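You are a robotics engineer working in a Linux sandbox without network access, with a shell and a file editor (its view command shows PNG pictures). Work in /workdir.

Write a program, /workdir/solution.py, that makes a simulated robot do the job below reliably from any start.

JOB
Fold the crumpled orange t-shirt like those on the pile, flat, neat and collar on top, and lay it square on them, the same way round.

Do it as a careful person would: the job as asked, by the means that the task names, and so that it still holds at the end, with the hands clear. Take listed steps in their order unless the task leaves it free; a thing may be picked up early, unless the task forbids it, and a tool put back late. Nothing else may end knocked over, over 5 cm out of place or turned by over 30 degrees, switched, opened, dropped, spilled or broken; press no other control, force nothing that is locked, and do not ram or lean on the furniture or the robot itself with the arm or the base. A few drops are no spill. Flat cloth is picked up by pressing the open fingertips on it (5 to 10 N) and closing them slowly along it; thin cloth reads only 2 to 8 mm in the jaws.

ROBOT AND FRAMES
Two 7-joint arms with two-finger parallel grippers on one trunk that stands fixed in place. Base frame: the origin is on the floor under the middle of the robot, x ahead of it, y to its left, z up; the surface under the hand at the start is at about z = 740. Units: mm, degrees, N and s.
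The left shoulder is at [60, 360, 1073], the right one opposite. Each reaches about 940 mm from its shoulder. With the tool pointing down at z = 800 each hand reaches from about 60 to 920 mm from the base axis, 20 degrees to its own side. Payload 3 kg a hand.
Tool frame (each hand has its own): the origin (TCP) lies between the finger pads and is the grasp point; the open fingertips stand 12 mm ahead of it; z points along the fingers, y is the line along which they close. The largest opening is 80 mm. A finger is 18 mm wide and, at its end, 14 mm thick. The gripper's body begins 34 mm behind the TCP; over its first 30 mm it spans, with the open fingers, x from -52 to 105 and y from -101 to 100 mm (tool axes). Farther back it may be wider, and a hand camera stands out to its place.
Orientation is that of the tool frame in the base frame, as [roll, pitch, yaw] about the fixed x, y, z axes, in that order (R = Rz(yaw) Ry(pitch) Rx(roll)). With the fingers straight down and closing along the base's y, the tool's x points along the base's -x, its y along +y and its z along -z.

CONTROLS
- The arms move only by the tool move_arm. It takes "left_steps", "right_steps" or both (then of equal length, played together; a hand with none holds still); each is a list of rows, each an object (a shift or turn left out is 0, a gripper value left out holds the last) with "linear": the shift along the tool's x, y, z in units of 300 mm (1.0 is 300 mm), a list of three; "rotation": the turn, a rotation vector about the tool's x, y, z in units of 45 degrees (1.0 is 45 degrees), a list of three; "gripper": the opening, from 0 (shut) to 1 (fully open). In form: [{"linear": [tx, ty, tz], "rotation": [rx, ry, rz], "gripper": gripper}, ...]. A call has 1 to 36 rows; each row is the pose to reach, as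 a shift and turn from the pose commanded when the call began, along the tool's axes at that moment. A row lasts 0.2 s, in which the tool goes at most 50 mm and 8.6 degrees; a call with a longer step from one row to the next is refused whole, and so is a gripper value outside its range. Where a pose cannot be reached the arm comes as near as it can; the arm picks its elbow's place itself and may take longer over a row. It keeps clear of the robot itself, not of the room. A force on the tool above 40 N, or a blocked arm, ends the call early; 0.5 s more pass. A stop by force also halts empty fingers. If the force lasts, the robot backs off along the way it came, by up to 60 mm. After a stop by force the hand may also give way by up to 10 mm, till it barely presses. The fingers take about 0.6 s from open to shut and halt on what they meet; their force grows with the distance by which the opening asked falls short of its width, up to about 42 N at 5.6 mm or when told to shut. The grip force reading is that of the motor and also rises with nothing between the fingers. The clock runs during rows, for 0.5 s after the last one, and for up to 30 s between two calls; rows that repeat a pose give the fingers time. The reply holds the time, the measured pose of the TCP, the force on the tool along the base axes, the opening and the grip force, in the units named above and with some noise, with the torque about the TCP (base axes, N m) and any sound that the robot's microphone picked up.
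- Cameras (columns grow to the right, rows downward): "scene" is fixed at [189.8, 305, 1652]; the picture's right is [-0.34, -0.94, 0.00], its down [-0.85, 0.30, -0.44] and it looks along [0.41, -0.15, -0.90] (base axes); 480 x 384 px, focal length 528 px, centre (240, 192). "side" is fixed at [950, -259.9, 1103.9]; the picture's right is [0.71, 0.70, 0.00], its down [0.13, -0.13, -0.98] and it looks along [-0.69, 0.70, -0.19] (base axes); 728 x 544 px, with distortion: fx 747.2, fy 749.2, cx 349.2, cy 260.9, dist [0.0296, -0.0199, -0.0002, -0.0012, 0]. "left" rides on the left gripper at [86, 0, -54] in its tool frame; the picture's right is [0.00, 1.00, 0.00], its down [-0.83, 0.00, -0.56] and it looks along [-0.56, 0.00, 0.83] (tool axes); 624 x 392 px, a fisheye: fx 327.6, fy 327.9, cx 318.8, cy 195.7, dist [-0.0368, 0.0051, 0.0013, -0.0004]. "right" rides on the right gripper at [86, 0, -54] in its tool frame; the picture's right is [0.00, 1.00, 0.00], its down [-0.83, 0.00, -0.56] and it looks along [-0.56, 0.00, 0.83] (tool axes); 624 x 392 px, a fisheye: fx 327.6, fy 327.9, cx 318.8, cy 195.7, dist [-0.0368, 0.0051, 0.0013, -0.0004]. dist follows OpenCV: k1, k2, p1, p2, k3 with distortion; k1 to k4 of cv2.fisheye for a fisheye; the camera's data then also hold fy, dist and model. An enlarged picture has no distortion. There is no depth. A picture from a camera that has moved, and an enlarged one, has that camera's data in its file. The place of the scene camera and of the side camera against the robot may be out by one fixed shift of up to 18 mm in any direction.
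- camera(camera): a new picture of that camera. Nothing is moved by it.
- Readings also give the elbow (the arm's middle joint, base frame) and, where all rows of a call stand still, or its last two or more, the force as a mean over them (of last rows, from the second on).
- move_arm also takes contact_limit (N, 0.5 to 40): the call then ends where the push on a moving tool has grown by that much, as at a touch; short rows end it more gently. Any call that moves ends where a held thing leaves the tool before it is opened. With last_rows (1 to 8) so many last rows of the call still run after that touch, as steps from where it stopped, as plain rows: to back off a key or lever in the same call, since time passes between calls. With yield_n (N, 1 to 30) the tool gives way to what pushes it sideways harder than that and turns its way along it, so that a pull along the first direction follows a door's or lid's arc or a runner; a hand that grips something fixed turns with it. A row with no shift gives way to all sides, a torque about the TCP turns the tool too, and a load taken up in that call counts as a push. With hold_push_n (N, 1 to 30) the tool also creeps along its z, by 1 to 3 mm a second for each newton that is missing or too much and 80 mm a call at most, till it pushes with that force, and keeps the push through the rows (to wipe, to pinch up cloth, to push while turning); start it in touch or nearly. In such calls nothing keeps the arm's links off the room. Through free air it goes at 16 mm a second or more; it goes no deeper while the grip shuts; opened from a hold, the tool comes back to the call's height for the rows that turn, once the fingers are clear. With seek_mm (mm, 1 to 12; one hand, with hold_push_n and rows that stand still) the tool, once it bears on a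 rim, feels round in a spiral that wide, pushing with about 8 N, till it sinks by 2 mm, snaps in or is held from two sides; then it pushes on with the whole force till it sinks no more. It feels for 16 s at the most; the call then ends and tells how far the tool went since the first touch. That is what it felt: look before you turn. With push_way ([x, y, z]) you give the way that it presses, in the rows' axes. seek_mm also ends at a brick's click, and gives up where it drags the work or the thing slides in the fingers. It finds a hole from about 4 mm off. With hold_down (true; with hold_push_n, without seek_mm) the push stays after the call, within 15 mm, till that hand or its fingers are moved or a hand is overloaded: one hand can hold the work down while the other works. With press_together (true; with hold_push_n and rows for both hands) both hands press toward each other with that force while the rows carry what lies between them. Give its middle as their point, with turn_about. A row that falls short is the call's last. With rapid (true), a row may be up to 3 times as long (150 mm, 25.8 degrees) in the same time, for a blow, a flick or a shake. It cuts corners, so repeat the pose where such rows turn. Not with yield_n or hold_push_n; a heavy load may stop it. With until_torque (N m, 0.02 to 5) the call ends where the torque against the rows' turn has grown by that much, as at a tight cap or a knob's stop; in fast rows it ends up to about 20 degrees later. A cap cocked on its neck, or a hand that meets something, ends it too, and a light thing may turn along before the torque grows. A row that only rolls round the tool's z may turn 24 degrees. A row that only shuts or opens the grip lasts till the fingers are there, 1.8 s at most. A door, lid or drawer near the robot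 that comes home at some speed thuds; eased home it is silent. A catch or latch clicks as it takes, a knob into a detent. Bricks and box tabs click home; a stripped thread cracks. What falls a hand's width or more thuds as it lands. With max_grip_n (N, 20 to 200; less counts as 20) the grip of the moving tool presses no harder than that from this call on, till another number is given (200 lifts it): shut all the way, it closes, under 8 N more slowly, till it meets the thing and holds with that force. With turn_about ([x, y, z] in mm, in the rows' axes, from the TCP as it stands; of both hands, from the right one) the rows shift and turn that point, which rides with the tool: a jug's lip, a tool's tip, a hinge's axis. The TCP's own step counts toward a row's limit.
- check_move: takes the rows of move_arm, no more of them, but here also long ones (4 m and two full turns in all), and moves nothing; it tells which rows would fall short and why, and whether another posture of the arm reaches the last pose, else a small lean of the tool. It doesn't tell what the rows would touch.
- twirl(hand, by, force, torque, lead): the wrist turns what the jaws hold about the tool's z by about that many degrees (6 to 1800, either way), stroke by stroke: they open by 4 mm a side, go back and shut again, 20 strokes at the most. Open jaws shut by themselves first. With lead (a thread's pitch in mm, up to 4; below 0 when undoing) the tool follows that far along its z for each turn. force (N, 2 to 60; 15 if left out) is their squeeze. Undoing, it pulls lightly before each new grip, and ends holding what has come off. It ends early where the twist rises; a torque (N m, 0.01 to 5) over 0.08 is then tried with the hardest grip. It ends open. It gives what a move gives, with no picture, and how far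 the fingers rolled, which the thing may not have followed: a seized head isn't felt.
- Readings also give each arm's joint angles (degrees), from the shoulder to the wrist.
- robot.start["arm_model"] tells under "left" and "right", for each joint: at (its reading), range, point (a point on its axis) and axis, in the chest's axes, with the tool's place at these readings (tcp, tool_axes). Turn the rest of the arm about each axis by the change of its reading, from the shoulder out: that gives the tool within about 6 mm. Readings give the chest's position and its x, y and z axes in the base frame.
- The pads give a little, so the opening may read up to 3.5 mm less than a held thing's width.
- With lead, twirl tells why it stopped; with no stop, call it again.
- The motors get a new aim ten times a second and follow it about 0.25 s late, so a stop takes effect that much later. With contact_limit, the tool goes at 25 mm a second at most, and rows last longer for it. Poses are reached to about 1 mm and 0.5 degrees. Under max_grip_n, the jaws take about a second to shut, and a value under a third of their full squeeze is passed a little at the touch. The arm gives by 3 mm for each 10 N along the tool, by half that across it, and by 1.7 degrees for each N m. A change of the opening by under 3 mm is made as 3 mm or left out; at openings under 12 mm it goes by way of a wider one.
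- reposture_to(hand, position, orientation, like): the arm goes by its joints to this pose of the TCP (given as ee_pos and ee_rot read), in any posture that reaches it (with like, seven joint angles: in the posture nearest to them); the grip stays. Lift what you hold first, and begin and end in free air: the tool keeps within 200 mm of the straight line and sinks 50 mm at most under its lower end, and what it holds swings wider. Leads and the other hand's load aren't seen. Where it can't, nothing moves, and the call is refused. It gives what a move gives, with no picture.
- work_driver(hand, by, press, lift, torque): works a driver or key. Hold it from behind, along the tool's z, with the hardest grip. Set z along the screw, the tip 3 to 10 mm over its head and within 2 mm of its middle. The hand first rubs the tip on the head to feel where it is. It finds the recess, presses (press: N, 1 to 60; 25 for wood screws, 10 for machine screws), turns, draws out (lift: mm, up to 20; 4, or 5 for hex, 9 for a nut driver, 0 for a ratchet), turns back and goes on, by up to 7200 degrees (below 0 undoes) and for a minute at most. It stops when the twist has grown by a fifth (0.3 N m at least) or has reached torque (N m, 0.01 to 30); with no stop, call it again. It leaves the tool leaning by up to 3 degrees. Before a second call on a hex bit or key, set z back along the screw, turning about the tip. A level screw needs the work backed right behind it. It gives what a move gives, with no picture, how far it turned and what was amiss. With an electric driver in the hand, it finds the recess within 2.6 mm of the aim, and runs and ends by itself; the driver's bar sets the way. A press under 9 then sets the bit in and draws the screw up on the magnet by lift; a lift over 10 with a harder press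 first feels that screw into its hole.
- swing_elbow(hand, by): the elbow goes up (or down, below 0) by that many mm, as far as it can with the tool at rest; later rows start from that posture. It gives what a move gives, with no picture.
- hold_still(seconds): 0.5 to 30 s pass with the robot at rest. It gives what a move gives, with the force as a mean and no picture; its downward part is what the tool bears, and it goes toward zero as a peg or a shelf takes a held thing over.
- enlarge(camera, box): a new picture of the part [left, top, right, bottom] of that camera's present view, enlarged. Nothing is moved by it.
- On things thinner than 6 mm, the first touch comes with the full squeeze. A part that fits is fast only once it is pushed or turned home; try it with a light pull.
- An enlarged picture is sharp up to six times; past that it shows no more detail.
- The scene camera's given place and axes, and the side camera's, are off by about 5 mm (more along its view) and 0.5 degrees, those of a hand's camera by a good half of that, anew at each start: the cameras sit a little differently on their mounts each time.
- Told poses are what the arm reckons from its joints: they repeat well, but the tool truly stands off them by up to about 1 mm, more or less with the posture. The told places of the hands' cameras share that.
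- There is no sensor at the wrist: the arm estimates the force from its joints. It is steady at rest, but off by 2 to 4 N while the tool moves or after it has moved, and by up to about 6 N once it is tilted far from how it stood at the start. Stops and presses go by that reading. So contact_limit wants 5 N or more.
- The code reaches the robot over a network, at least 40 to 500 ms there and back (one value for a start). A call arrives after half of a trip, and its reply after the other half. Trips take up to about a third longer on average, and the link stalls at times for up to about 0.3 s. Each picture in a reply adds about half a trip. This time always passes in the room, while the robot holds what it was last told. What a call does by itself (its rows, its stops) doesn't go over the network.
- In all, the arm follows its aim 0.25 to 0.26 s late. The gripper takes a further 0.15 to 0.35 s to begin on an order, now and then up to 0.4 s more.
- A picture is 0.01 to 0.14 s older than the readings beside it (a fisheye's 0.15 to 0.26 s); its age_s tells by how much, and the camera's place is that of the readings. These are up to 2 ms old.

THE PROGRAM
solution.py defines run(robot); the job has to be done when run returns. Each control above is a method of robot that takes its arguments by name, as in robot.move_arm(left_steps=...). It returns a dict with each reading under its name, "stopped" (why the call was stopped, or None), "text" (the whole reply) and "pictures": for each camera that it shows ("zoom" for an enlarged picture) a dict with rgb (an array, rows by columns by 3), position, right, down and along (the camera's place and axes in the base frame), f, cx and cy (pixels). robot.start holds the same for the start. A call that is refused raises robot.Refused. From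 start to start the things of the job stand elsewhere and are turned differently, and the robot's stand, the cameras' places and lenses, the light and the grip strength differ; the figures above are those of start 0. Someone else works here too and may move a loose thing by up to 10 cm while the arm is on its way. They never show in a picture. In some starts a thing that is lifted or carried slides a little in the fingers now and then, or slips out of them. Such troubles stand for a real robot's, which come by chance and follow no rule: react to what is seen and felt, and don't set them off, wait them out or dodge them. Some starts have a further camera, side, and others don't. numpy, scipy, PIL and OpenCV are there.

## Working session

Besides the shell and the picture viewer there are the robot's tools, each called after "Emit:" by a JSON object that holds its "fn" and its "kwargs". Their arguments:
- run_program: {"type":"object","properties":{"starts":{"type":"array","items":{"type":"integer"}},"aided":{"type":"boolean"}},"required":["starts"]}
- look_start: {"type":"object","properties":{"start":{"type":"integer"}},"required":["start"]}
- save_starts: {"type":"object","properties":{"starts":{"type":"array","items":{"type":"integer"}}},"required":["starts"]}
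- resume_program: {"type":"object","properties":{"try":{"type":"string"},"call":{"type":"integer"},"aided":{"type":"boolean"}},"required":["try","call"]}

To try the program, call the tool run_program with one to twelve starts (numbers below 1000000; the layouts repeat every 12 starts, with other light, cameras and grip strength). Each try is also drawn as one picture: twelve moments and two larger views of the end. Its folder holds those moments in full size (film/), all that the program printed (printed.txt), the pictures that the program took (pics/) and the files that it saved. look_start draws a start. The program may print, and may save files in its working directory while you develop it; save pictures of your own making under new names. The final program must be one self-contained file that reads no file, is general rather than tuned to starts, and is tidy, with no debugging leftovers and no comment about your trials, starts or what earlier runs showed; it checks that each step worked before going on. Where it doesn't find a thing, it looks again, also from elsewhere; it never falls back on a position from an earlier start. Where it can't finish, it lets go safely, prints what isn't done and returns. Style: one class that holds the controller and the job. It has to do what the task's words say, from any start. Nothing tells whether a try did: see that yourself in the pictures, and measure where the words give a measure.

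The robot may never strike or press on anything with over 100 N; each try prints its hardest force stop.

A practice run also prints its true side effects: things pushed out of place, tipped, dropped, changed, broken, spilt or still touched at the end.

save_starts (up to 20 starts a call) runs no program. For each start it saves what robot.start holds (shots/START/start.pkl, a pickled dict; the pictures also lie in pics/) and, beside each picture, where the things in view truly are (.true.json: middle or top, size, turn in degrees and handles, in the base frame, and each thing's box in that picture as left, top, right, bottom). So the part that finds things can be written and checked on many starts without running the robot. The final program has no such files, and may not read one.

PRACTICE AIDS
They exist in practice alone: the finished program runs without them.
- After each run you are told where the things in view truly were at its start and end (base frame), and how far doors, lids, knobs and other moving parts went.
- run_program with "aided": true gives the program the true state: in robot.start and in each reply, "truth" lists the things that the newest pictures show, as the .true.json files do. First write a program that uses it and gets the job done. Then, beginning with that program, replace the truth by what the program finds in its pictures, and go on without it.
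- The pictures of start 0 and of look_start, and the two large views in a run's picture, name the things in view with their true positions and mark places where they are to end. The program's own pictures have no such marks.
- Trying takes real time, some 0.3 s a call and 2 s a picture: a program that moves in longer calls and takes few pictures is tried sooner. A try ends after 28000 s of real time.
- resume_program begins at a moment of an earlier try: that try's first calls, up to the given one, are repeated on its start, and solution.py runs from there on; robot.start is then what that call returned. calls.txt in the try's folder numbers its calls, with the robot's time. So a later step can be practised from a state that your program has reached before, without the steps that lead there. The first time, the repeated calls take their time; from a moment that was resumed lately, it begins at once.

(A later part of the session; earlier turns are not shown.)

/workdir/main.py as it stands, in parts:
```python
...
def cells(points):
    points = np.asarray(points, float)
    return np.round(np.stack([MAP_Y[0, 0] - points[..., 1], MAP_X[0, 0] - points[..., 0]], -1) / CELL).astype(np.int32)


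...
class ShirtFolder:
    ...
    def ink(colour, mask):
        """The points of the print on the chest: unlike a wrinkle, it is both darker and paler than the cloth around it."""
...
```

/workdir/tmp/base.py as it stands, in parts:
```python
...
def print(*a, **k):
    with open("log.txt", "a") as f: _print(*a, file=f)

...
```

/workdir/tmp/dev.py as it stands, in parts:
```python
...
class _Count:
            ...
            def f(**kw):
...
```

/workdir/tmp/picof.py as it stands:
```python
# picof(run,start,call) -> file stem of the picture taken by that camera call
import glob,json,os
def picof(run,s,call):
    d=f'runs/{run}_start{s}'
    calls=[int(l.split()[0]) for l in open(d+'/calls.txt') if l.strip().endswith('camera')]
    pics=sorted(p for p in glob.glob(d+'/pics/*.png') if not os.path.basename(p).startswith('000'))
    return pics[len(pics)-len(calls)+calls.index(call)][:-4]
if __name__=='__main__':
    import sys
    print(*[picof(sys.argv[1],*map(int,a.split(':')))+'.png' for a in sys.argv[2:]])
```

View /workdir/runs/035_start11/film.png

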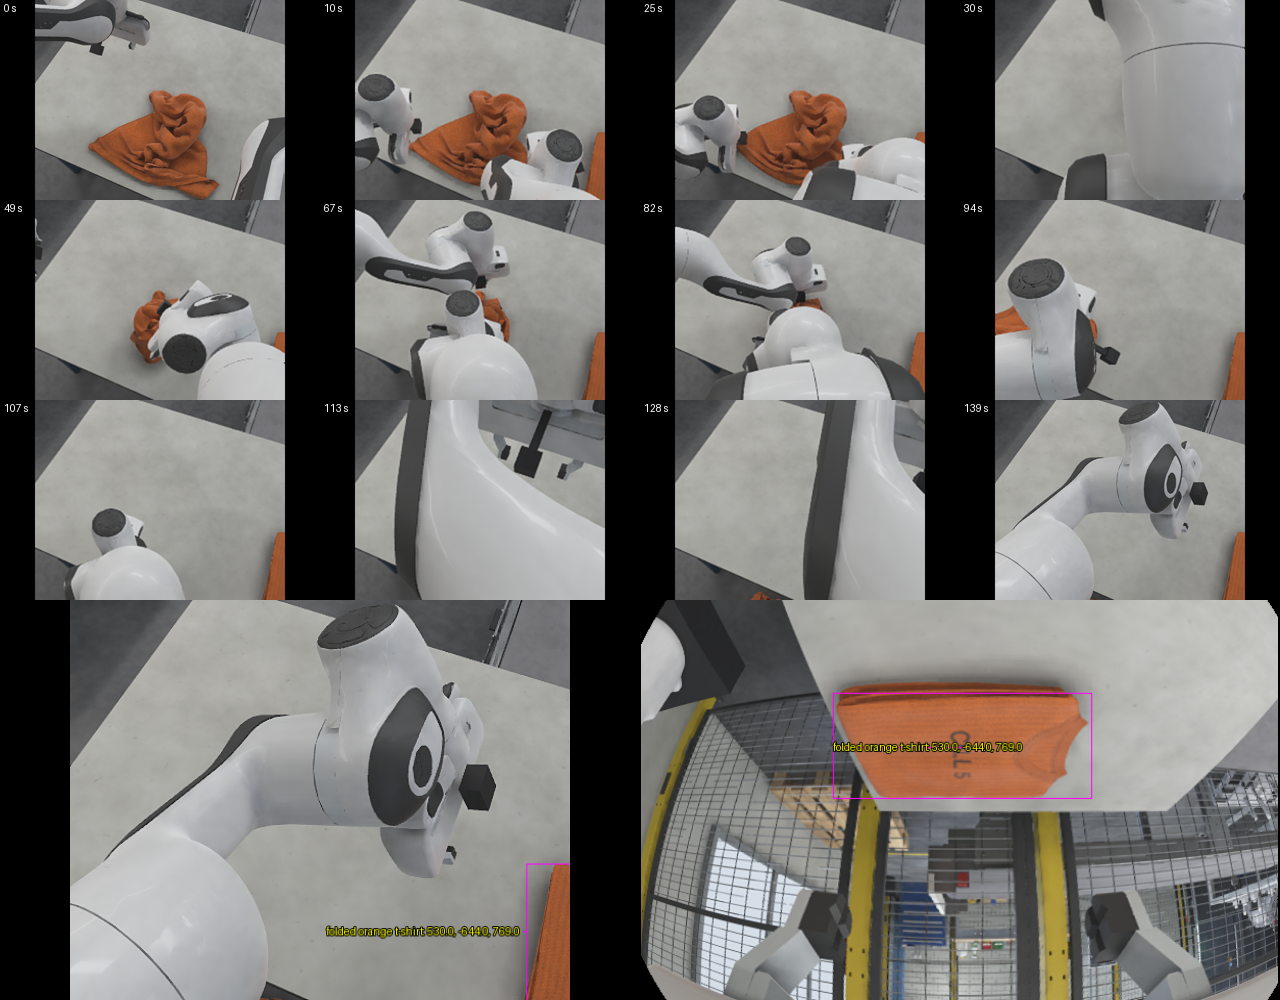

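```bash
cd /workdir && python - <<'E'
import glob,re
for d in sorted(glob.glob('runs/0*_start*')):
    try: L=open(d+'/log.txt').read().split('\n')
    except: continue
    step=''
    for i,l in enumerate(L):
        if l.startswith('STEP'): step=l
        if 'left the tool' in l:
            prev=[x for x in L[:i] if x.startswith('  #')][-1]
            print(d[5:],step[5:],re.findall(r' o([\d.]+)',prev),'->',re.findall(r' o([\d.]+)',l),re.findall(r'[lr]\[[-\d,]+\]',l)[:2],re.search(r'row \d+ \(\w+',l)[0], re.search(r't=[\d.]+',l)[0])
E
python tmp/pinchtab.py spread_out left 020 029 034 035 2>&1 | head -60 | cut -c1-200
```

```text
019_start4  ['5.2', '4.2'] -> ['0.0', '4.2'] ['l[943,510,1288]', 'r[887,-118,1213]'] row 1 (left t=100.3
029_start9 lay_on_pile 1 True ['40.1', '40.1'] -> ['18.0', '20.4'] ['l[511,-246,801]', 'r[532,-465,800]'] row 1 (right t=303.5
034_start11 spread_out 0 False ['7.1', '2.7'] -> ['0.0', '2.7'] ['l[924,278,1352]', 'r[854,-326,1234]'] row 28 (left t=59.6
034_start9 fold_near_side 4 False ['4.8', '4.3'] -> ['4.8', '0.0'] ['l[936,466,1295]', 'r[844,-156,1219]'] row 19 (right t=314.4
035_start11 spread_out 0 False ['2.2', '6.8'] -> ['0.0', '2.7'] ['l[787,327,1444]', 'r[788,-104,1444]'] row 25 (left t=30.3
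029 s4  edge-finger  -4.8 z out 2.2 in 2.2 F  4.7 o 6.5 -> 3.6
034 s4  edge-finger  -4.8 z out 2.1 in 2.0 F  5.7 o 6.3 -> 2.9
035 s4  edge-finger  -4.8 z out 1.9 in 2.1 F  7.3 o 4.8 -> 2.5
034 s2  edge-finger  -3.3 z out 3.6 in 3.5 F  1.9 o 6.7 -> 3.3
035 s2  edge-finger  -3.3 z out 2.8 in 2.8 F  5.4 o 7.4 -> 3.7
029 s2  edge-finger  -2.3 z out 3.1 in 3.2 F  4.6 o 4.8 -> 3.7
035 s1  edge-finger  -1.9 z out 2.4 in 2.4 F  4.2 o 2.1 -> 1.8
034 s6  edge-finger  -1.2 z out 2.7 in 2.6 F  7.8 o 3.9 -> 3.1
029 s1  edge-finger  -0.9 z out 2.8 in 2.7 F  3.4 o 0.0 -> 0.0
034 s1  edge-finger  -0.9 z out 2.7 in 2.6 F  7.5 o 0.0 -> 0.0
029 s6  edge-finger  -0.2 z out 2.4 in 2.2 F  7.3 o 2.1 -> 1.3
035 s0  edge-finger  -0.1 z out 1.8 in 1.9 F  7.2 o 7.1 -> 3.7
035 s8  edge-finger   0.0 z out 2.4 in 2.5 F  2.9 o 6.5 -> 3.4
035 s6  edge-finger   0.8 z out 2.6 in 2.5 F  7.1 o 2.1 -> 1.8
029 s10 edge-finger   0.8 z out 3.5 in 3.8 F  7.9 o 4.8 -> 3.4
034 s10 edge-finger   0.8 z out 3.7 in 4.0 F  5.1 o 0.0 -> 0.0
035 s10 edge-finger   0.8 z out 3.6 in 3.9 F  6.4 o 3.8 -> 3.4
029 s0  edge-finger   0.9 z out 2.1 in 2.0 F  4.9 o 7.0 -> 4.1
034 s0  edge-finger   0.9 z out 1.7 in 1.6 F  6.7 o 7.5 -> 4.1
034 s8  edge-finger   1.0 z out 2.2 in 2.6 F  5.1 o 6.5 -> 3.6
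029 s7  edge-finger   1.1 z out 3.3 in 3.0 F  8.9 o 8.6 -> 2.0
035 s7  edge-finger   1.1 z out 2.7 in 2.5 F  5.7 o 2.2 -> 2.0
035 s11 edge-finger   1.1 z out 2.8 in 2.8 F  6.7 o 2.2 -> 0.0
034 s7  edge-finger   2.1 z out 3.6 in 3.7 F  5.3 o 13.9 -> 3.3
029 s11 edge-finger   2.1 z out 2.7 in 2.7 F  5.4 o 1.9 -> 1.7
034 s11 edge-finger   2.1 z out 2.8 in 2.9 F  6.6 o 1.9 -> 1.5
035 s3  edge-finger   2.8 z out 4.3 in 4.4 F  3.5 o 2.4 -> 2.2
029 s8  edge-finger   3.0 z out 2.5 in 2.4 F  7.8 o 6.5 -> 3.4
034 s9  edge-finger   3.3 z out 3.6 in 3.7 F  3.5 o 2.6 -> 2.2
029 s9  edge-finger   4.3 z out 3.3 in 3.3 F  3.1 o 6.5 -> 4.3
035 s9  edge-finger   4.3 z out 3.6 in 3.4 F  3.7 o 8.6 -> 3.6
029 s3  edge-finger   4.8 z out 3.9 in 4.0 F  3.0 o 4.3 -> 3.6
029 s5  edge-finger   4.8 z out 3.6 in 3.7 F  4.4 o 3.9 -> 3.6
034 s3  edge-finger   4.8 z out 4.0 in 4.2 F  4.7 o 1.9 -> 1.9
034 s5  edge-finger   4.8 z out 4.0 in 4.1 F  6.5 o 4.2 -> 3.6
035 s5  edge-finger   4.8 z out 4.1 in 4.1 F  3.2 o 5.7 -> 3.3
035 s8  edge-finger   6.2 z out 3.0 in 3.0 F  6.9 o 7.8 -> 4.7
035 s11 edge-finger   6.2 z out 2.9 in 2.8 F  5.7 o 6.6 -> 3.6
035 s7  edge-finger   7.1 z out 4.5 in 4.0 F  6.2 o 8.4 -> 4.2
034 s11 edge-finger   7.2 z out 3.9 in 4.3 F  6.7 o 7.1 -> 0.0
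034 s8  edge-finger   9.1 z out 3.5 in 3.0 F  5.3 o 3.4 -> 3.4
034 s10 edge-finger  10.0 z out 4.1 in 4.3 F  8.3 o 1.8 -> 1.8
034 s1  edge-finger  10.1 z out 3.1 in 3.3 F  5.4 o 3.1 -> 1.8
035 s0  edge-finger  10.1 z out 1.9 in 1.5 F  5.8 o 6.3 -> 6.0
029 s1  edge-finger  12.1 z out 3.2 in 3.3 F  5.7 o 2.4 -> 2.1
034 s0  edge-finger  13.0 z out 2.1 in 1.6 F  6.8 o 3.7 -> 3.6
035 s9  edge-finger  13.1 z out 2.3 in 2.4 F  3.6 o 5.5 -> 5.3
035 s1  edge-finger  14.1 z out 4.0 in 3.8 F  6.4 o 4.5 -> 3.8
029 s11 edge-finger  14.2 z out 2.8 in 2.5 F  6.1 o 5.3 -> 4.8
029 s8  edge-finger  15.1 z out 3.2 in 3.0 F  5.6 o 6.2 -> 4.7
029 s10 edge-finger  17.0 z out 3.9 in 3.6 F  7.8 o 5.6 -> 3.6
029 s4  edge-finger  17.2 z out 3.2 in 3.2 F  4.2 o 4.0 -> 4.0
029 s5  edge-finger  17.2 z out 3.2 in 3.5 F  6.4 o 5.4 -> 3.3
029 s6  edge-finger  18.1 z out 2.8 in 2.8 F  5.6 o 3.9 -> 3.9
029 s1  edge-finger  19.0 z out 3.7 in 3.4 F  5.7 o 3.1 -> 3.1
035 s3  edge-finger  19.0 z out 3.1 in 3.1 F  4.9 o 4.8 -> 4.3
029 s9  edge-finger  19.1 z out 3.8 in 3.5 F  4.5 o 7.2 -> 3.6
034 s6  edge-finger  19.1 z out 3.0 in 2.7 F  4.1 o 4.4 -> 3.1
034 s10 edge-finger  19.1 z out 4.7 in 4.4 F  5.6 o 5.6 -> 3.6
035 s2  edge-finger  19.2 z out 2.8 in 3.1 F  5.6 o 8.1 -> 4.4
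```

```bash
cd /workdir && cat > tmp/inkview.py <<'E'
import sys,cv2,numpy as np,glob,re
sys.path.insert(0,'.')
from main import *
T=[]
for a in sys.argv[1:]:
    run,s,k=a.split(':'); m=cv2.imread(f'runs/{run}_start{s}/map{int(k):02d}.png',-1); mask=m[...,3]==255
    col=m[...,2::-1].astype(np.float32); ink=ShirtFolder.ink(col,mask); im=m[...,:3].copy(); im2=im.copy(); c=cells(ink); im2[c[:,1],c[:,0]]=(255,0,0)
    ys,xs=np.nonzero(mask); cy,cx=(ys.min()+ys.max())//2,(xs.min()+xs.max())//2; R=120
    T.append(np.vstack([cv2.resize(np.pad(i,((R,R),(R,R),(0,0)))[cy:cy+2*R,cx:cx+2*R],None,fx=2,fy=2) for i in (im,im2)]))
cv2.imwrite('tmp/c.png',np.hstack(T))
E
python tmp/inkview.py 035:1:9 035:8:14 035:9:9
```

```text
(no output)
```

View /workdir/tmp/c.png

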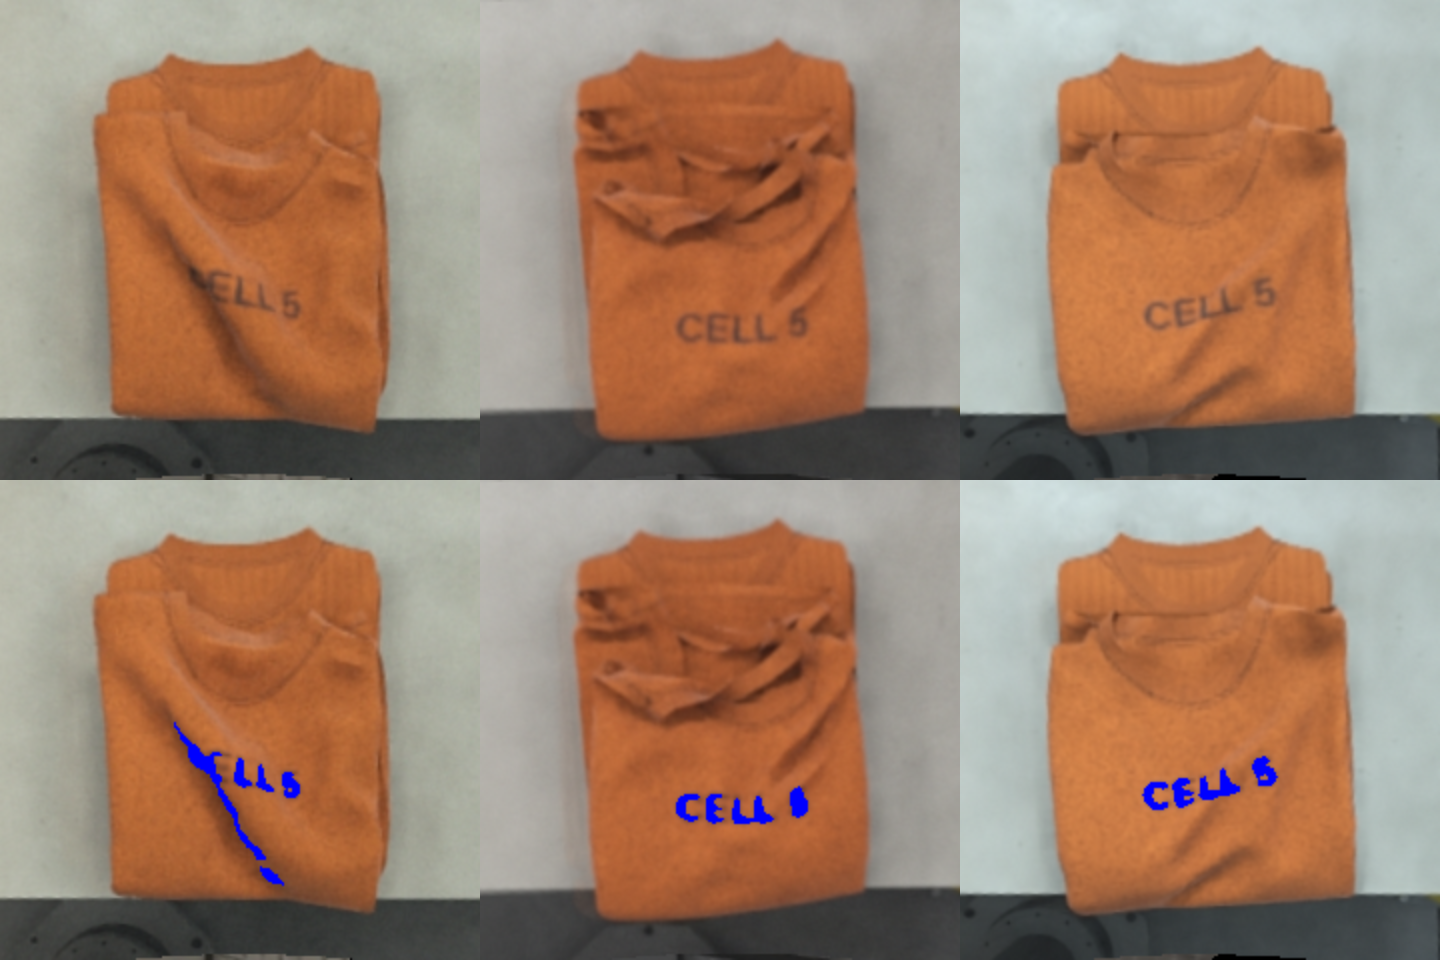

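```bash
cd /workdir && cat tmp/fliptab.py | head -40; python tmp/fliptab.py 035 0,1,2,3,4,5,6,7,8,9,10 | cut -c1-230; grep -h -E "^spots|^touch" runs/035_start0/log.txt runs/035_start3/log.txt | head -20
```

```text
import sys,re,cv2,numpy as np
sys.path.insert(0,'.')
from main import *
np.set_printoptions(precision=1,suppress=True,legacy="1.25")
run=sys.argv[1]
f=ShirtFolder.__new__(ShirtFolder); f.right_edge=-1e9
for s in sys.argv[2].split(','):
    d=f'runs/{run}_start{s}'; L=open(d+'/log.txt').read().split('\n'); step=None; n=0
    for l in L:
        if l.startswith('work'): work=np.array([float(x) for x in re.findall(r'-?[\d.]+',l)])
        if l.startswith('STEP'): step=l.split()[1]; moves=[]
        if l.startswith('  #') and step: moves.append(l)
        if l.startswith('map') and step=='fold_near_side':
            k=int(l.split()[1]); m=cv2.imread(f'{d}/map{k:02d}.png',-1)[...,3]==255; n+=1
            chest,c,fl=f.chest_frame(m); hem,miss,sl=f.hem_frame(m); tip=f.sleeve_tip(m,chest)
            held=[x for x in moves if max(float(o) for o in re.findall(r' o([\d.]+)',x))<12]
            top=max(held,key=lambda x:eval(re.search(r'l(\[.*?\])',x)[1])[2])
            print(f's{s} m{k} f{n} work',np.int32(work),'top',re.findall(r'[lr]\[.*?\]',top),re.findall(r' o([\d.]+)',top),'far',f.farthest_x('left',work[1]+633,543)-work[0].round(),f.farthest_x('right',work[1]+15,466)-work[0].round(),
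                  '| tipx %d tipw %d tips %d near %d hemw %d ang %d col %.2f flank %.2f miss %d slant %.1f'%(tip[0]-work[0],-chest.of(tip)[1],chest.of(tip)[0],f.side(m,chest,-90,1),f.side(m,hem,70,1),chest.angle,c,fl,miss,sl))
            step=None
s0 m4 f1 work [476 135] top ['l[895,695,1291]', 'r[840,83,1214]'] ['3.6', '3.7'] far 394.0 344.0 | tipx 351 tipw 360 tips -178 near 136 hemw 372 ang 88 col 0.95 flank 0.82 miss 4 slant 2.6
s1 m4 f1 work [ 530 -216] top ['l[957,334,1289]', 'r[900,-266,1214]'] ['3.5', '3.8'] far 430.0 430.0 | tipx 354 tipw 364 tips -184 near 138 hemw 373 ang 88 col 0.86 flank 0.87 miss 4 slant 1.3
s2 m4 f1 work [ 530 -173] top ['l[954,388,1291]', 'r[900,-221,1213]'] ['3.7', '3.3'] far 430.0 430.0 | tipx 358 tipw 364 tips -174 near 144 hemw 383 ang 88 col 0.92 flank 0.91 miss 3 slant 1.0
s3 m4 f1 work [ 570 -116] top ['l[956,447,1291]', 'r[938,-166,1214]'] ['3.6', '3.6'] far 380.0 370.0 | tipx 346 tipw 356 tips -172 near 134 hemw 382 ang 88 col 0.89 flank 0.81 miss 8 slant 3.3
s3 m6 f2 work [ 570 -116] top ['l[952,468,1293]', 'r[935,-168,1214]'] ['3.6', '4.1'] far 380.0 370.0 | tipx 300 tipw 359 tips -169 near 116 hemw 350 ang 90 col 0.86 flank 0.80 miss 6 slant -0.7
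s3 m7 f3 work [ 570 -116] top ['l[957,446,1291]', 'r[938,-167,1214]'] ['3.6', '3.4'] far 380.0 370.0 | tipx 342 tipw 356 tips -177 near 141 hemw 387 ang 90 col 0.83 flank 0.74 miss 5 slant 0.7
s4 m4 f1 work [ 564 -132] top ['l[955,430,1292]', 'r[934,-182,1214]'] ['3.6', '3.6'] far 386.0 376.0 | tipx 342 tipw 344 tips -179 near 151 hemw 385 ang 90 col 0.92 flank 0.77 miss 7 slant 1.1
s4 m5 f2 work [ 564 -132] top ['l[955,430,1292]', 'r[934,-182,1214]'] ['3.8', '3.6'] far 386.0 376.0 | tipx 320 tipw 359 tips -181 near 139 hemw 371 ang 91 col 0.89 flank 0.85 miss 5 slant -0.9
s4 m6 f3 work [ 564 -132] top ['l[955,435,1292]', 'r[934,-181,1214]'] ['3.8', '4.0'] far 386.0 376.0 | tipx 346 tipw 356 tips -184 near 147 hemw 384 ang 88 col 0.88 flank 0.76 miss 8 slant 2.9
s5 m4 f1 work [ 566 -172] top ['l[955,389,1292]', 'r[938,-221,1212]'] ['3.3', '3.3'] far 394.0 384.0 | tipx 346 tipw 356 tips -189 near 138 hemw 382 ang 90 col 0.89 flank 0.83 miss 7 slant 0.9
s6 m4 f1 work [ 570 -168] top ['l[955,393,1291]', 'r[941,-217,1212]'] ['3.4', '3.6'] far 390.0 380.0 | tipx 336 tipw 348 tips -187 near 136 hemw 382 ang 90 col 0.92 flank 0.71 miss 4 slant 1.9
s6 m6 f2 work [ 570 -168] top ['l[958,411,1293]', 'r[938,-216,1214]'] ['3.6', '3.9'] far 390.0 380.0 | tipx 282 tipw 359 tips -181 near 108 hemw 356 ang 91 col 0.86 flank 0.76 miss 4 slant 1.1
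s6 m7 f3 work [ 570 -168] top ['l[955,392,1292]', 'r[940,-217,1211]'] ['3.4', '3.6'] far 390.0 380.0 | tipx 326 tipw 344 tips -171 near 136 hemw 376 ang 88 col 0.85 flank 0.55 miss 3 slant -1.3
s7 m4 f1 work [ 530 -164] top ['l[956,394,1290]', 'r[899,-213,1214]'] ['3.7', '3.5'] far 430.0 420.0 | tipx 352 tipw 360 tips -170 near 142 hemw 377 ang 88 col 0.90 flank 0.81 miss 4 slant 3.8
s8 m4 f1 work [568 -12] top ['l[927,592,1293]', 'r[914,-57,1215]'] ['3.4', '3.4'] far 352.0 332.0 | tipx 344 tipw 357 tips -179 near 140 hemw 382 ang 87 col 0.94 flank 0.83 miss 7 slant 0.6
s8 m6 f2 work [568 -13] top ['l[935,554,1292]', 'r[917,-63,1214]'] ['4.4', '3.6'] far 352.0 332.0 | tipx 276 tipw 363 tips -176 near 93 hemw 367 ang 96 col 0.71 flank 0.87 miss 3 slant -2.5
s8 m7 f3 work [568 -13] top ['l[935,554,1293]', 'r[919,-62,1213]'] ['3.9', '3.4'] far 352.0 332.0 | tipx 338 tipw 364 tips -170 near 127 hemw 382 ang 88 col 0.85 flank 0.67 miss 3 slant 1.7
s9 m4 f1 work [ 530 -170] top ['l[955,396,1291]', 'r[899,-221,1214]'] ['3.8', '3.6'] far 430.0 420.0 | tipx 354 tipw 356 tips -190 near 149 hemw 365 ang 85 col 0.88 flank 0.84 miss 1 slant 2.5
s10 m4 f1 work [475 136] top ['l[894,691,1294]', 'r[838,85,1216]'] ['3.4', '3.6'] far 384.0 344.0 | tipx 380 tipw 338 tips -201 near 219 hemw 370 ang 79 col 0.94 flank 0.69 miss 6 slant 3.1
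s10 m5 f2 work [475 136] top ['l[895,694,1291]', 'r[840,88,1214]'] ['3.8', '3.4'] far 384.0 344.0 | tipx 328 tipw 364 tips -175 near 149 hemw 366 ang 90 col 0.90 flank 0.86 miss 5 slant -3.7
s10 m6 f3 work [475 136] top ['l[895,702,1293]', 'r[840,89,1215]'] ['3.6', '3.6'] far 384.0 344.0 | tipx 318 tipw 348 tips -168 near 118 hemw 370 ang 88 col 0.84 flank 0.64 miss 6 slant 0.0
s10 m7 f4 work [474 137] top ['l[897,702,1292]', 'r[840,87,1214]'] ['3.6', '4.8'] far 385.0 345.0 | tipx 311 tipw 360 tips -175 near 136 hemw 375 ang 90 col 0.82 flank 0.84 miss 9 slant -2.1
s10 m8 f5 work [475 136] top ['l[895,698,1293]', 'r[840,88,1214]'] ['3.4', '3.8'] far 384.0 344.0 | tipx 328 tipw 344 tips -177 near 134 hemw 371 ang 88 col 0.81 flank 0.65 miss 4 slant -3.1
touch 284.4 592.0
spots [550.  789.2] [541.7 206.1] 583.2
touch 301.6 613.0
spots -100.0 -212.4 -580.9 -90.8 0.0
touch 310.0 595.7
spots [675.6 512. ] [609.9 -60.5] 576.3
touch 310.0 614.0
spots -91.0 -208.2 -571.2 -100.1 3.4
spots [679.6 512.7] [672.7 -77.7] 590.5
touch 305.0 635.0
spots [662. 497.] [649.7 -93.1] 590.3
touch 310.0 615.0
spots -92.9 -213.8 -569.4 -106.3 4.0
```

```bash
cd /workdir && grep -E "^strip flaws" runs/035_start*/log.txt | cut -c10-260; python tmp/tiles.py 4 1.0 035:3,6,8:5 035:3,6,8:8 035:0,1,2,5,7,9:5; head -c 900 tmp/tiles.py
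```

```text
start0/log.txt:strip flaws [0.2 0.3 0.5 0.2] [[2, 2, 4, 3, 1, 0, 0, -1, -3, -3, -3, -4], [5, 6, 3, 2, 0, -2, -3, -4, -2, -2, 0, 1]]
start1/log.txt:strip flaws [0.3 0.7 0.4 0.5] [[1, 2, 1, 0, 0, -1, -2, -2, -3, -3, -6, -10], [2, 2, 5, 3, -1, -6, -5, -5, -6, 0, 0, 3]]
start10/log.txt:strip flaws [0.6 0.2 0.6 0.3] [[7, 7, 5, 2, 3, 2, 2, 0, 0, 0, 0, -6], [4, 4, 6, 5, 4, 3, 1, 0, 0, 0, 0, -3]]
start2/log.txt:strip flaws [0.2 0.  0.4 0.1] [[4, 3, 4, 4, 3, 3, 2, 0, 1, 1, 3, 2], [1, 2, 5, 5, 4, 2, 0, -2, 0, 2, 2, 3]]
start3/log.txt:strip flaws [0.2 1.3 0.8 1.1] [[-12, -12, -12, -11, -9, -7, -7, -10, -12, -15, -15, -17], [-11, -9, -9, -10, -12, -16, -20, -19, -11, -2, 9, 11]]
start3/log.txt:strip flaws [0.3 0.3 0.6 0.4] [[-7, 0, 1, 0, 1, 0, 0, -1, 2, 2, 2, -5], [4, 5, 2, -2, -1, -2, 0, 0, 2, 5, 7, 8]]
start4/log.txt:strip flaws [0.2 0.5 0.9 0.1] [[5, 5, 1, 0, 2, 3, 6, 5, 3, 4, 4, -2], [6, 7, 6, 1, 1, 0, 2, 2, 4, 7, 13, 13]]
start5/log.txt:strip flaws [0.2 0.5 0.6 0.4] [[2, 0, 0, -1, 0, 0, 0, -2, -2, -5, -5, -4], [5, 6, 2, 1, -2, -5, -5, -7, -3, 1, 5, 9]]
start6/log.txt:strip flaws [0.3 1.1 0.5 0.8] [[-1, 0, 0, 0, 0, 1, 0, -3, -5, -9, -14, -15], [6, 6, 3, -1, -6, -10, -10, -10, -5, 0, 6, 7]]
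start6/log.txt:strip flaws [0.3 0.4 0.8 0.8] [[0, 1, 1, 4, 4, 3, 3, 0, 0, -2, -4, -15], [5, 6, 6, 1, 0, -3, -5, -4, -2, 2, 11, 11]]
start7/log.txt:strip flaws [0.2 0.2 0.6 0.1] [[7, 5, 5, 5, 5, 5, 5, 3, 3, 0, 3, -1], [8, 6, 8, 6, 4, 1, 0, 1, 2, 7, 8, 4]]
start8/log.txt:strip flaws [0.5 0.5 1.  1.8] [[14, 12, 8, 4, 4, 3, 4, 1, 2, 0, -1, -4], [3, 5, 9, 10, 9, 8, 5, 2, 1, -5, -18, -35]]
start8/log.txt:strip flaws [0.5 0.2 0.8 0.6] [[4, 0, -1, -1, -2, -2, -4, -6, -5, -7, -6, -11], [-1, 1, 1, 0, -1, -5, -5, -7, -6, 1, 11, 0]]
start9/log.txt:strip flaws [ 0.2  0.4  0.8 -0.1] [[7, 3, 3, 3, 3, 5, 7, 5, 4, 5, 4, 6], [2, 4, 4, 6, 8, 6, 2, 2, 3, 6, 11, 1]]
import sys, cv2, numpy as np, os
# usage: grid.py RUN starts(comma) maps(comma) [zoom]  -> one row per start
Z=float(sys.argv[2]); C=int(sys.argv[1])
def tile(f,W,H=340):
    if not os.path.exists(f): return np.zeros((int(H*Z),int(W*Z),3),np.uint8)
    a=cv2.imread(f,-1); m=a[...,3]==255; im=a[...,:3].astype(np.float32)
    r,c=np.nonzero(m); c0=int(np.clip((c.min()+c.max()-W)//2,0,im.shape[1]-W)); r0=int(np.clip((r.min()+r.max()-H)//2,0,im.shape[0]-H))
    im=im[r0:r0+H,c0:c0+W]; im=np.clip(im+1.0*(im-cv2.GaussianBlur(im,(0,0),5))*m[r0:r0+H,c0:c0+W,None],0,255).astype(np.uint8)
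    im=cv2.resize(im,(int(W*Z),int(H*Z)),interpolation=cv2.INTER_CUBIC)
    for x in range(200,1100,100):
        rr=int(((1200-x)/2-r0)*Z); cv2.putText(im,str(x),(0,rr+4),0,0.3,(255,0,0),1)
        for y in range(-1000,1100,100):
            cc=int(((1050-y)/2-c0)*Z); cv2.drawMarker(im,(cc,rr),(255,80,0),cv2.MAR
```

View /workdir/tmp/c.png

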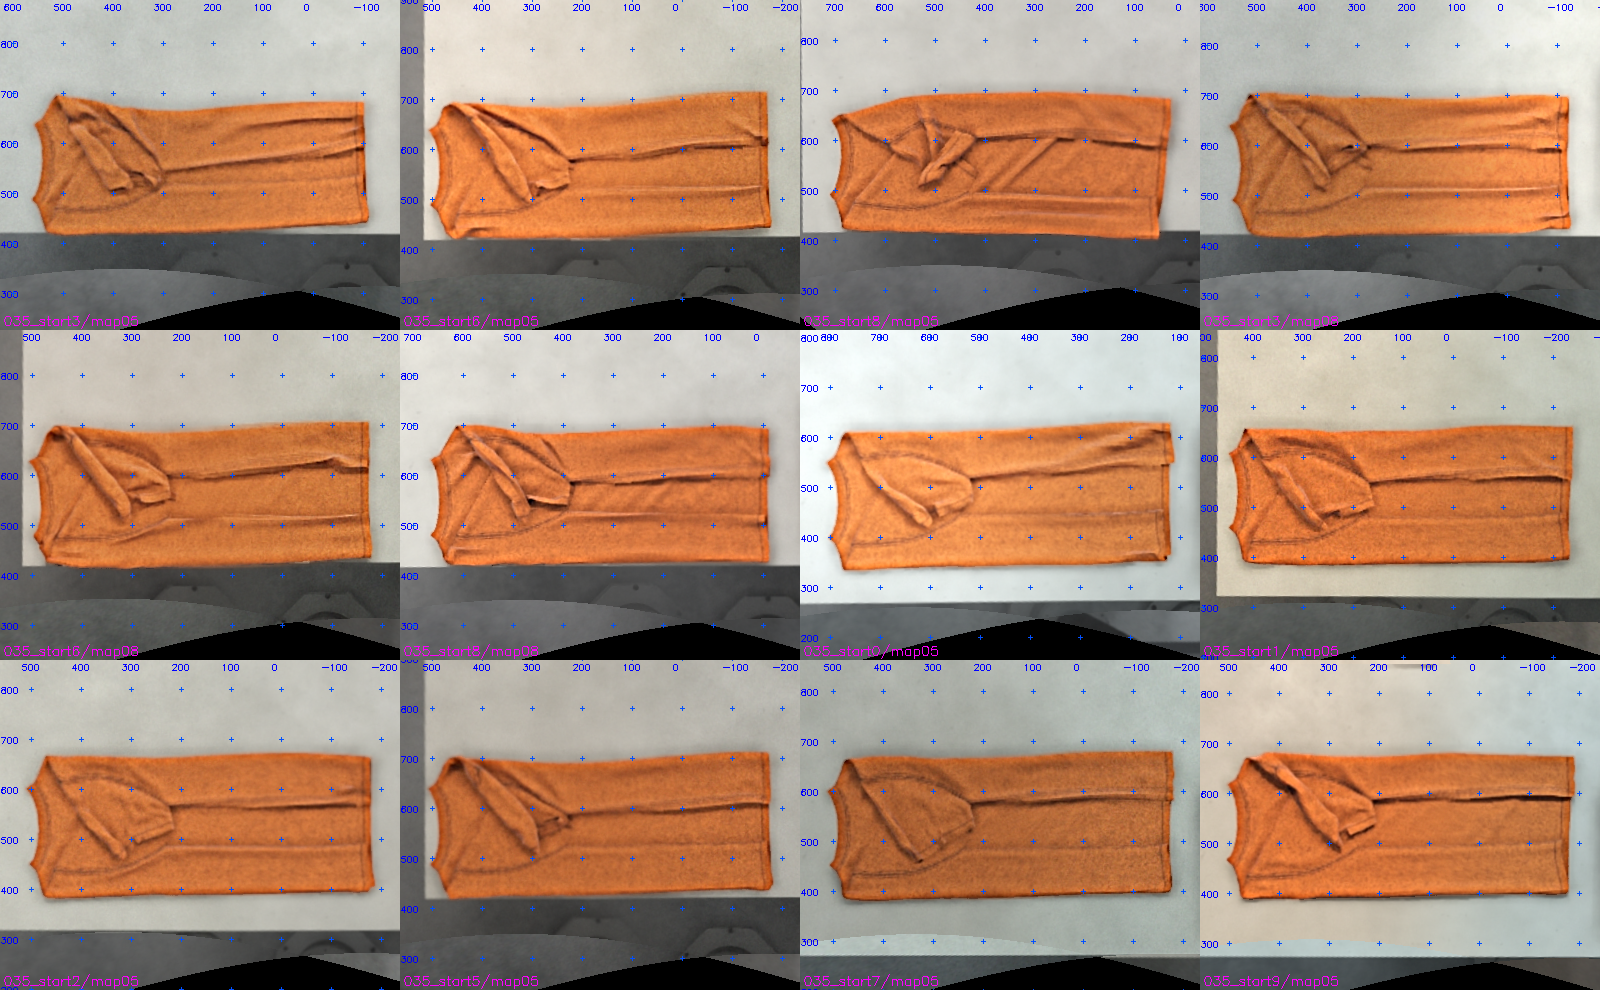

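```bash
cd /workdir && python - <<'E'
import cv2,numpy as np
T=[]
for s in [0,2,3,4,5,6,7,8,9,10,1,11]:
    im=cv2.imread(f'runs/035_start{s}/end_side.png')[40:230,150:490]
    im=cv2.resize(im,None,fx=1.5,fy=1.5,interpolation=cv2.INTER_CUBIC)[::-1,::-1].copy(); cv2.putText(im,f's{s}',(3,14),0,.5,(255,0,0),1); T.append(im)
cv2.imwrite('tmp/c.png',np.vstack([np.hstack(T[i:i+3]) for i in range(0,12,3)]))
E
```

```text
(no output)
```

View /workdir/tmp/c.png

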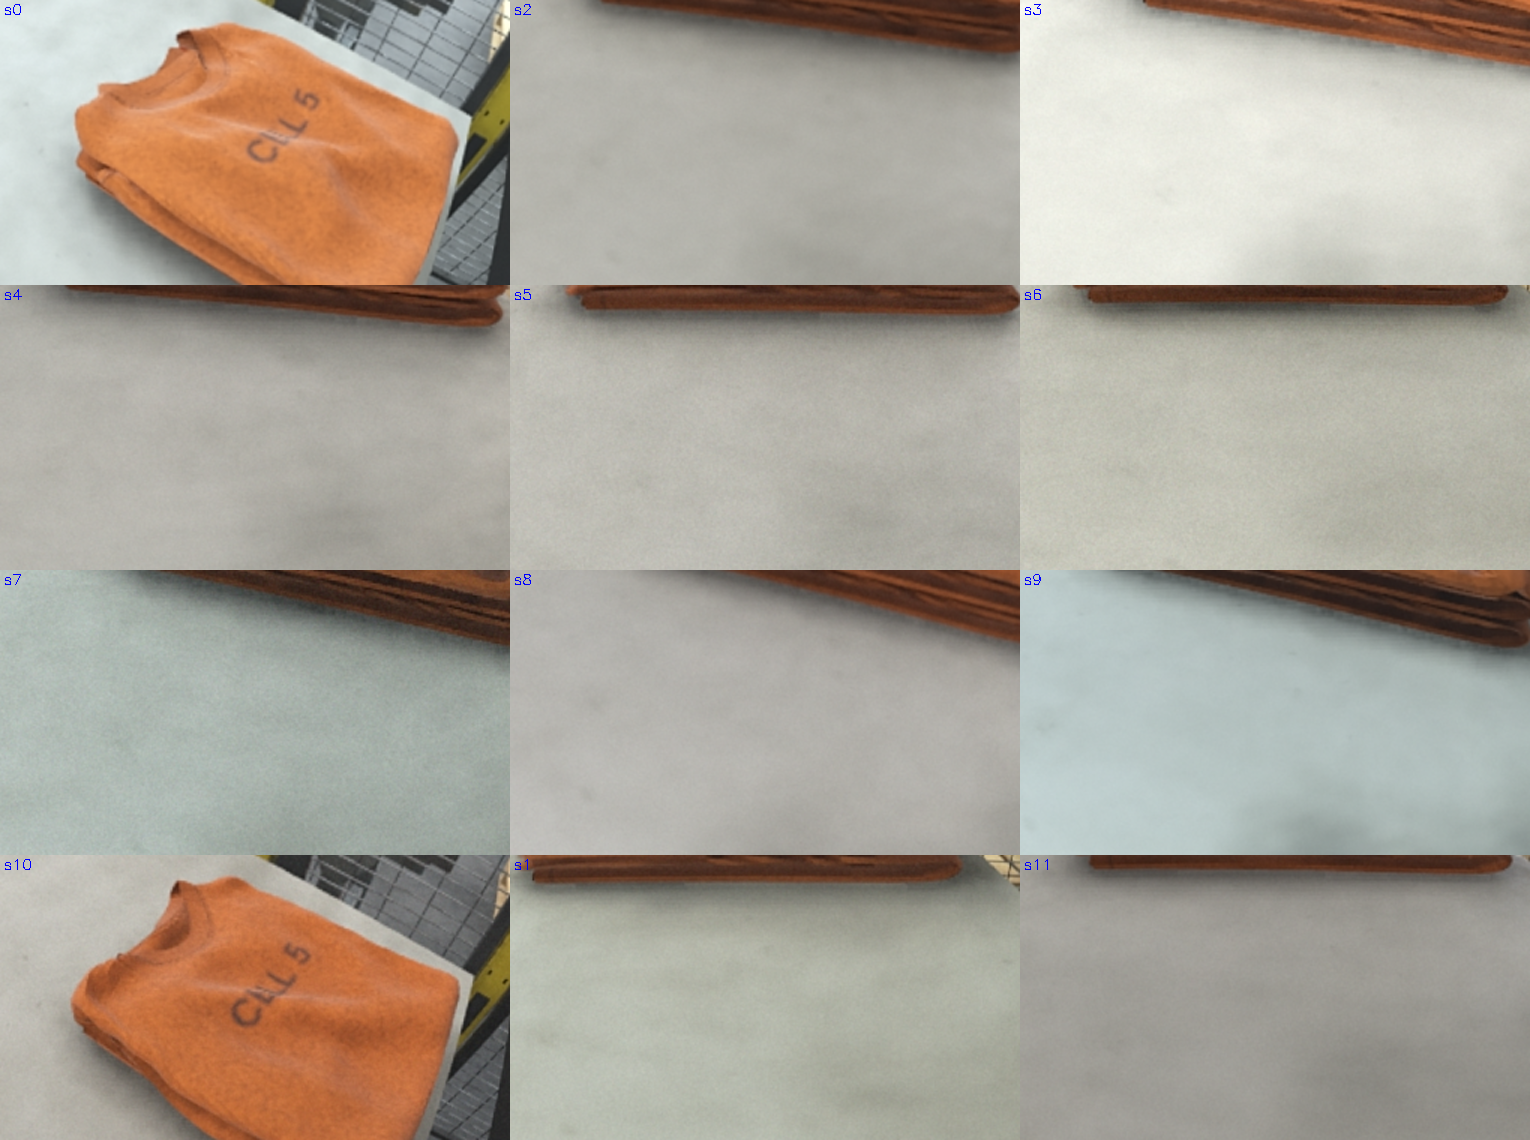

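View /workdir/runs/035_start0/film.png

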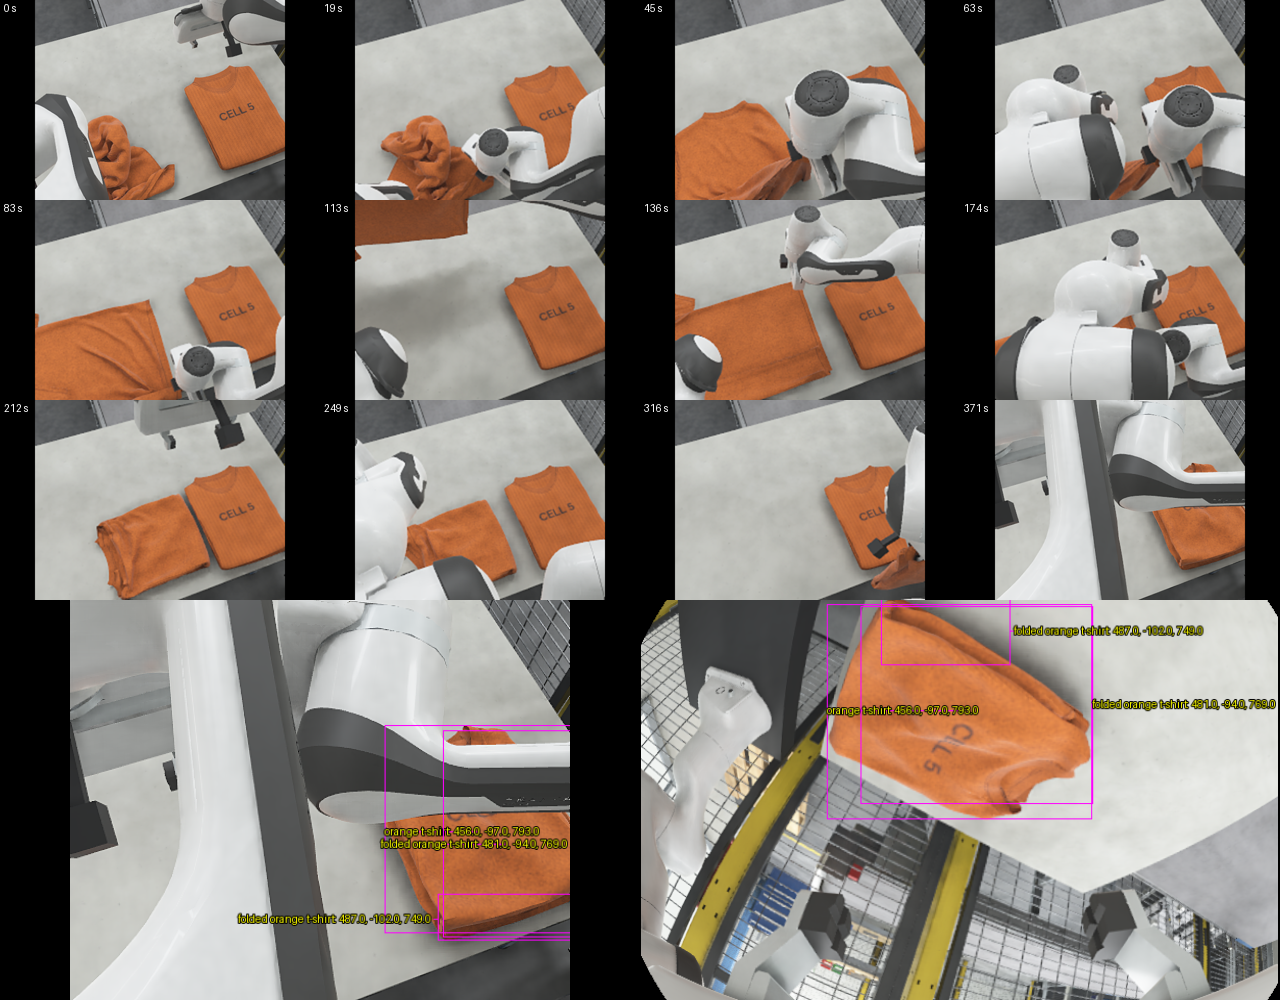

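```bash
cd /workdir && cat > tmp/sides.py <<'E'
import cv2,numpy as np,sys
T=[]
for s in sys.argv[2].split(','):
    im=cv2.imread(f'runs/{sys.argv[1]}_start{s}/end_side.png'); f=im.astype(float)
    m=((f[...,2]-f[...,1])/(f.sum(2)+20)>0.16).astype(np.uint8); n,l,st,c=cv2.connectedComponentsWithStats(m); k=1+np.argmax(st[1:,4]); x,y=np.int32(c[k])
    im=np.pad(im,((95,95),(190,190),(0,0)))[y:y+190,x:x+380]
    im=cv2.resize(im,None,fx=1.4,fy=1.4,interpolation=cv2.INTER_CUBIC)[::-1,::-1].copy(); cv2.putText(im,f's{s}',(3,14),0,.5,(255,0,0),1); T.append(im)
T+=[T[0]*0]*(-len(T)%3)
cv2.imwrite('tmp/c.png',np.vstack([np.hstack(T[i:i+3]) for i in range(0,len(T),3)]))
E
python tmp/sides.py 035 2,3,4,5,6,7,8,9,11
```

```text
(no output)
```

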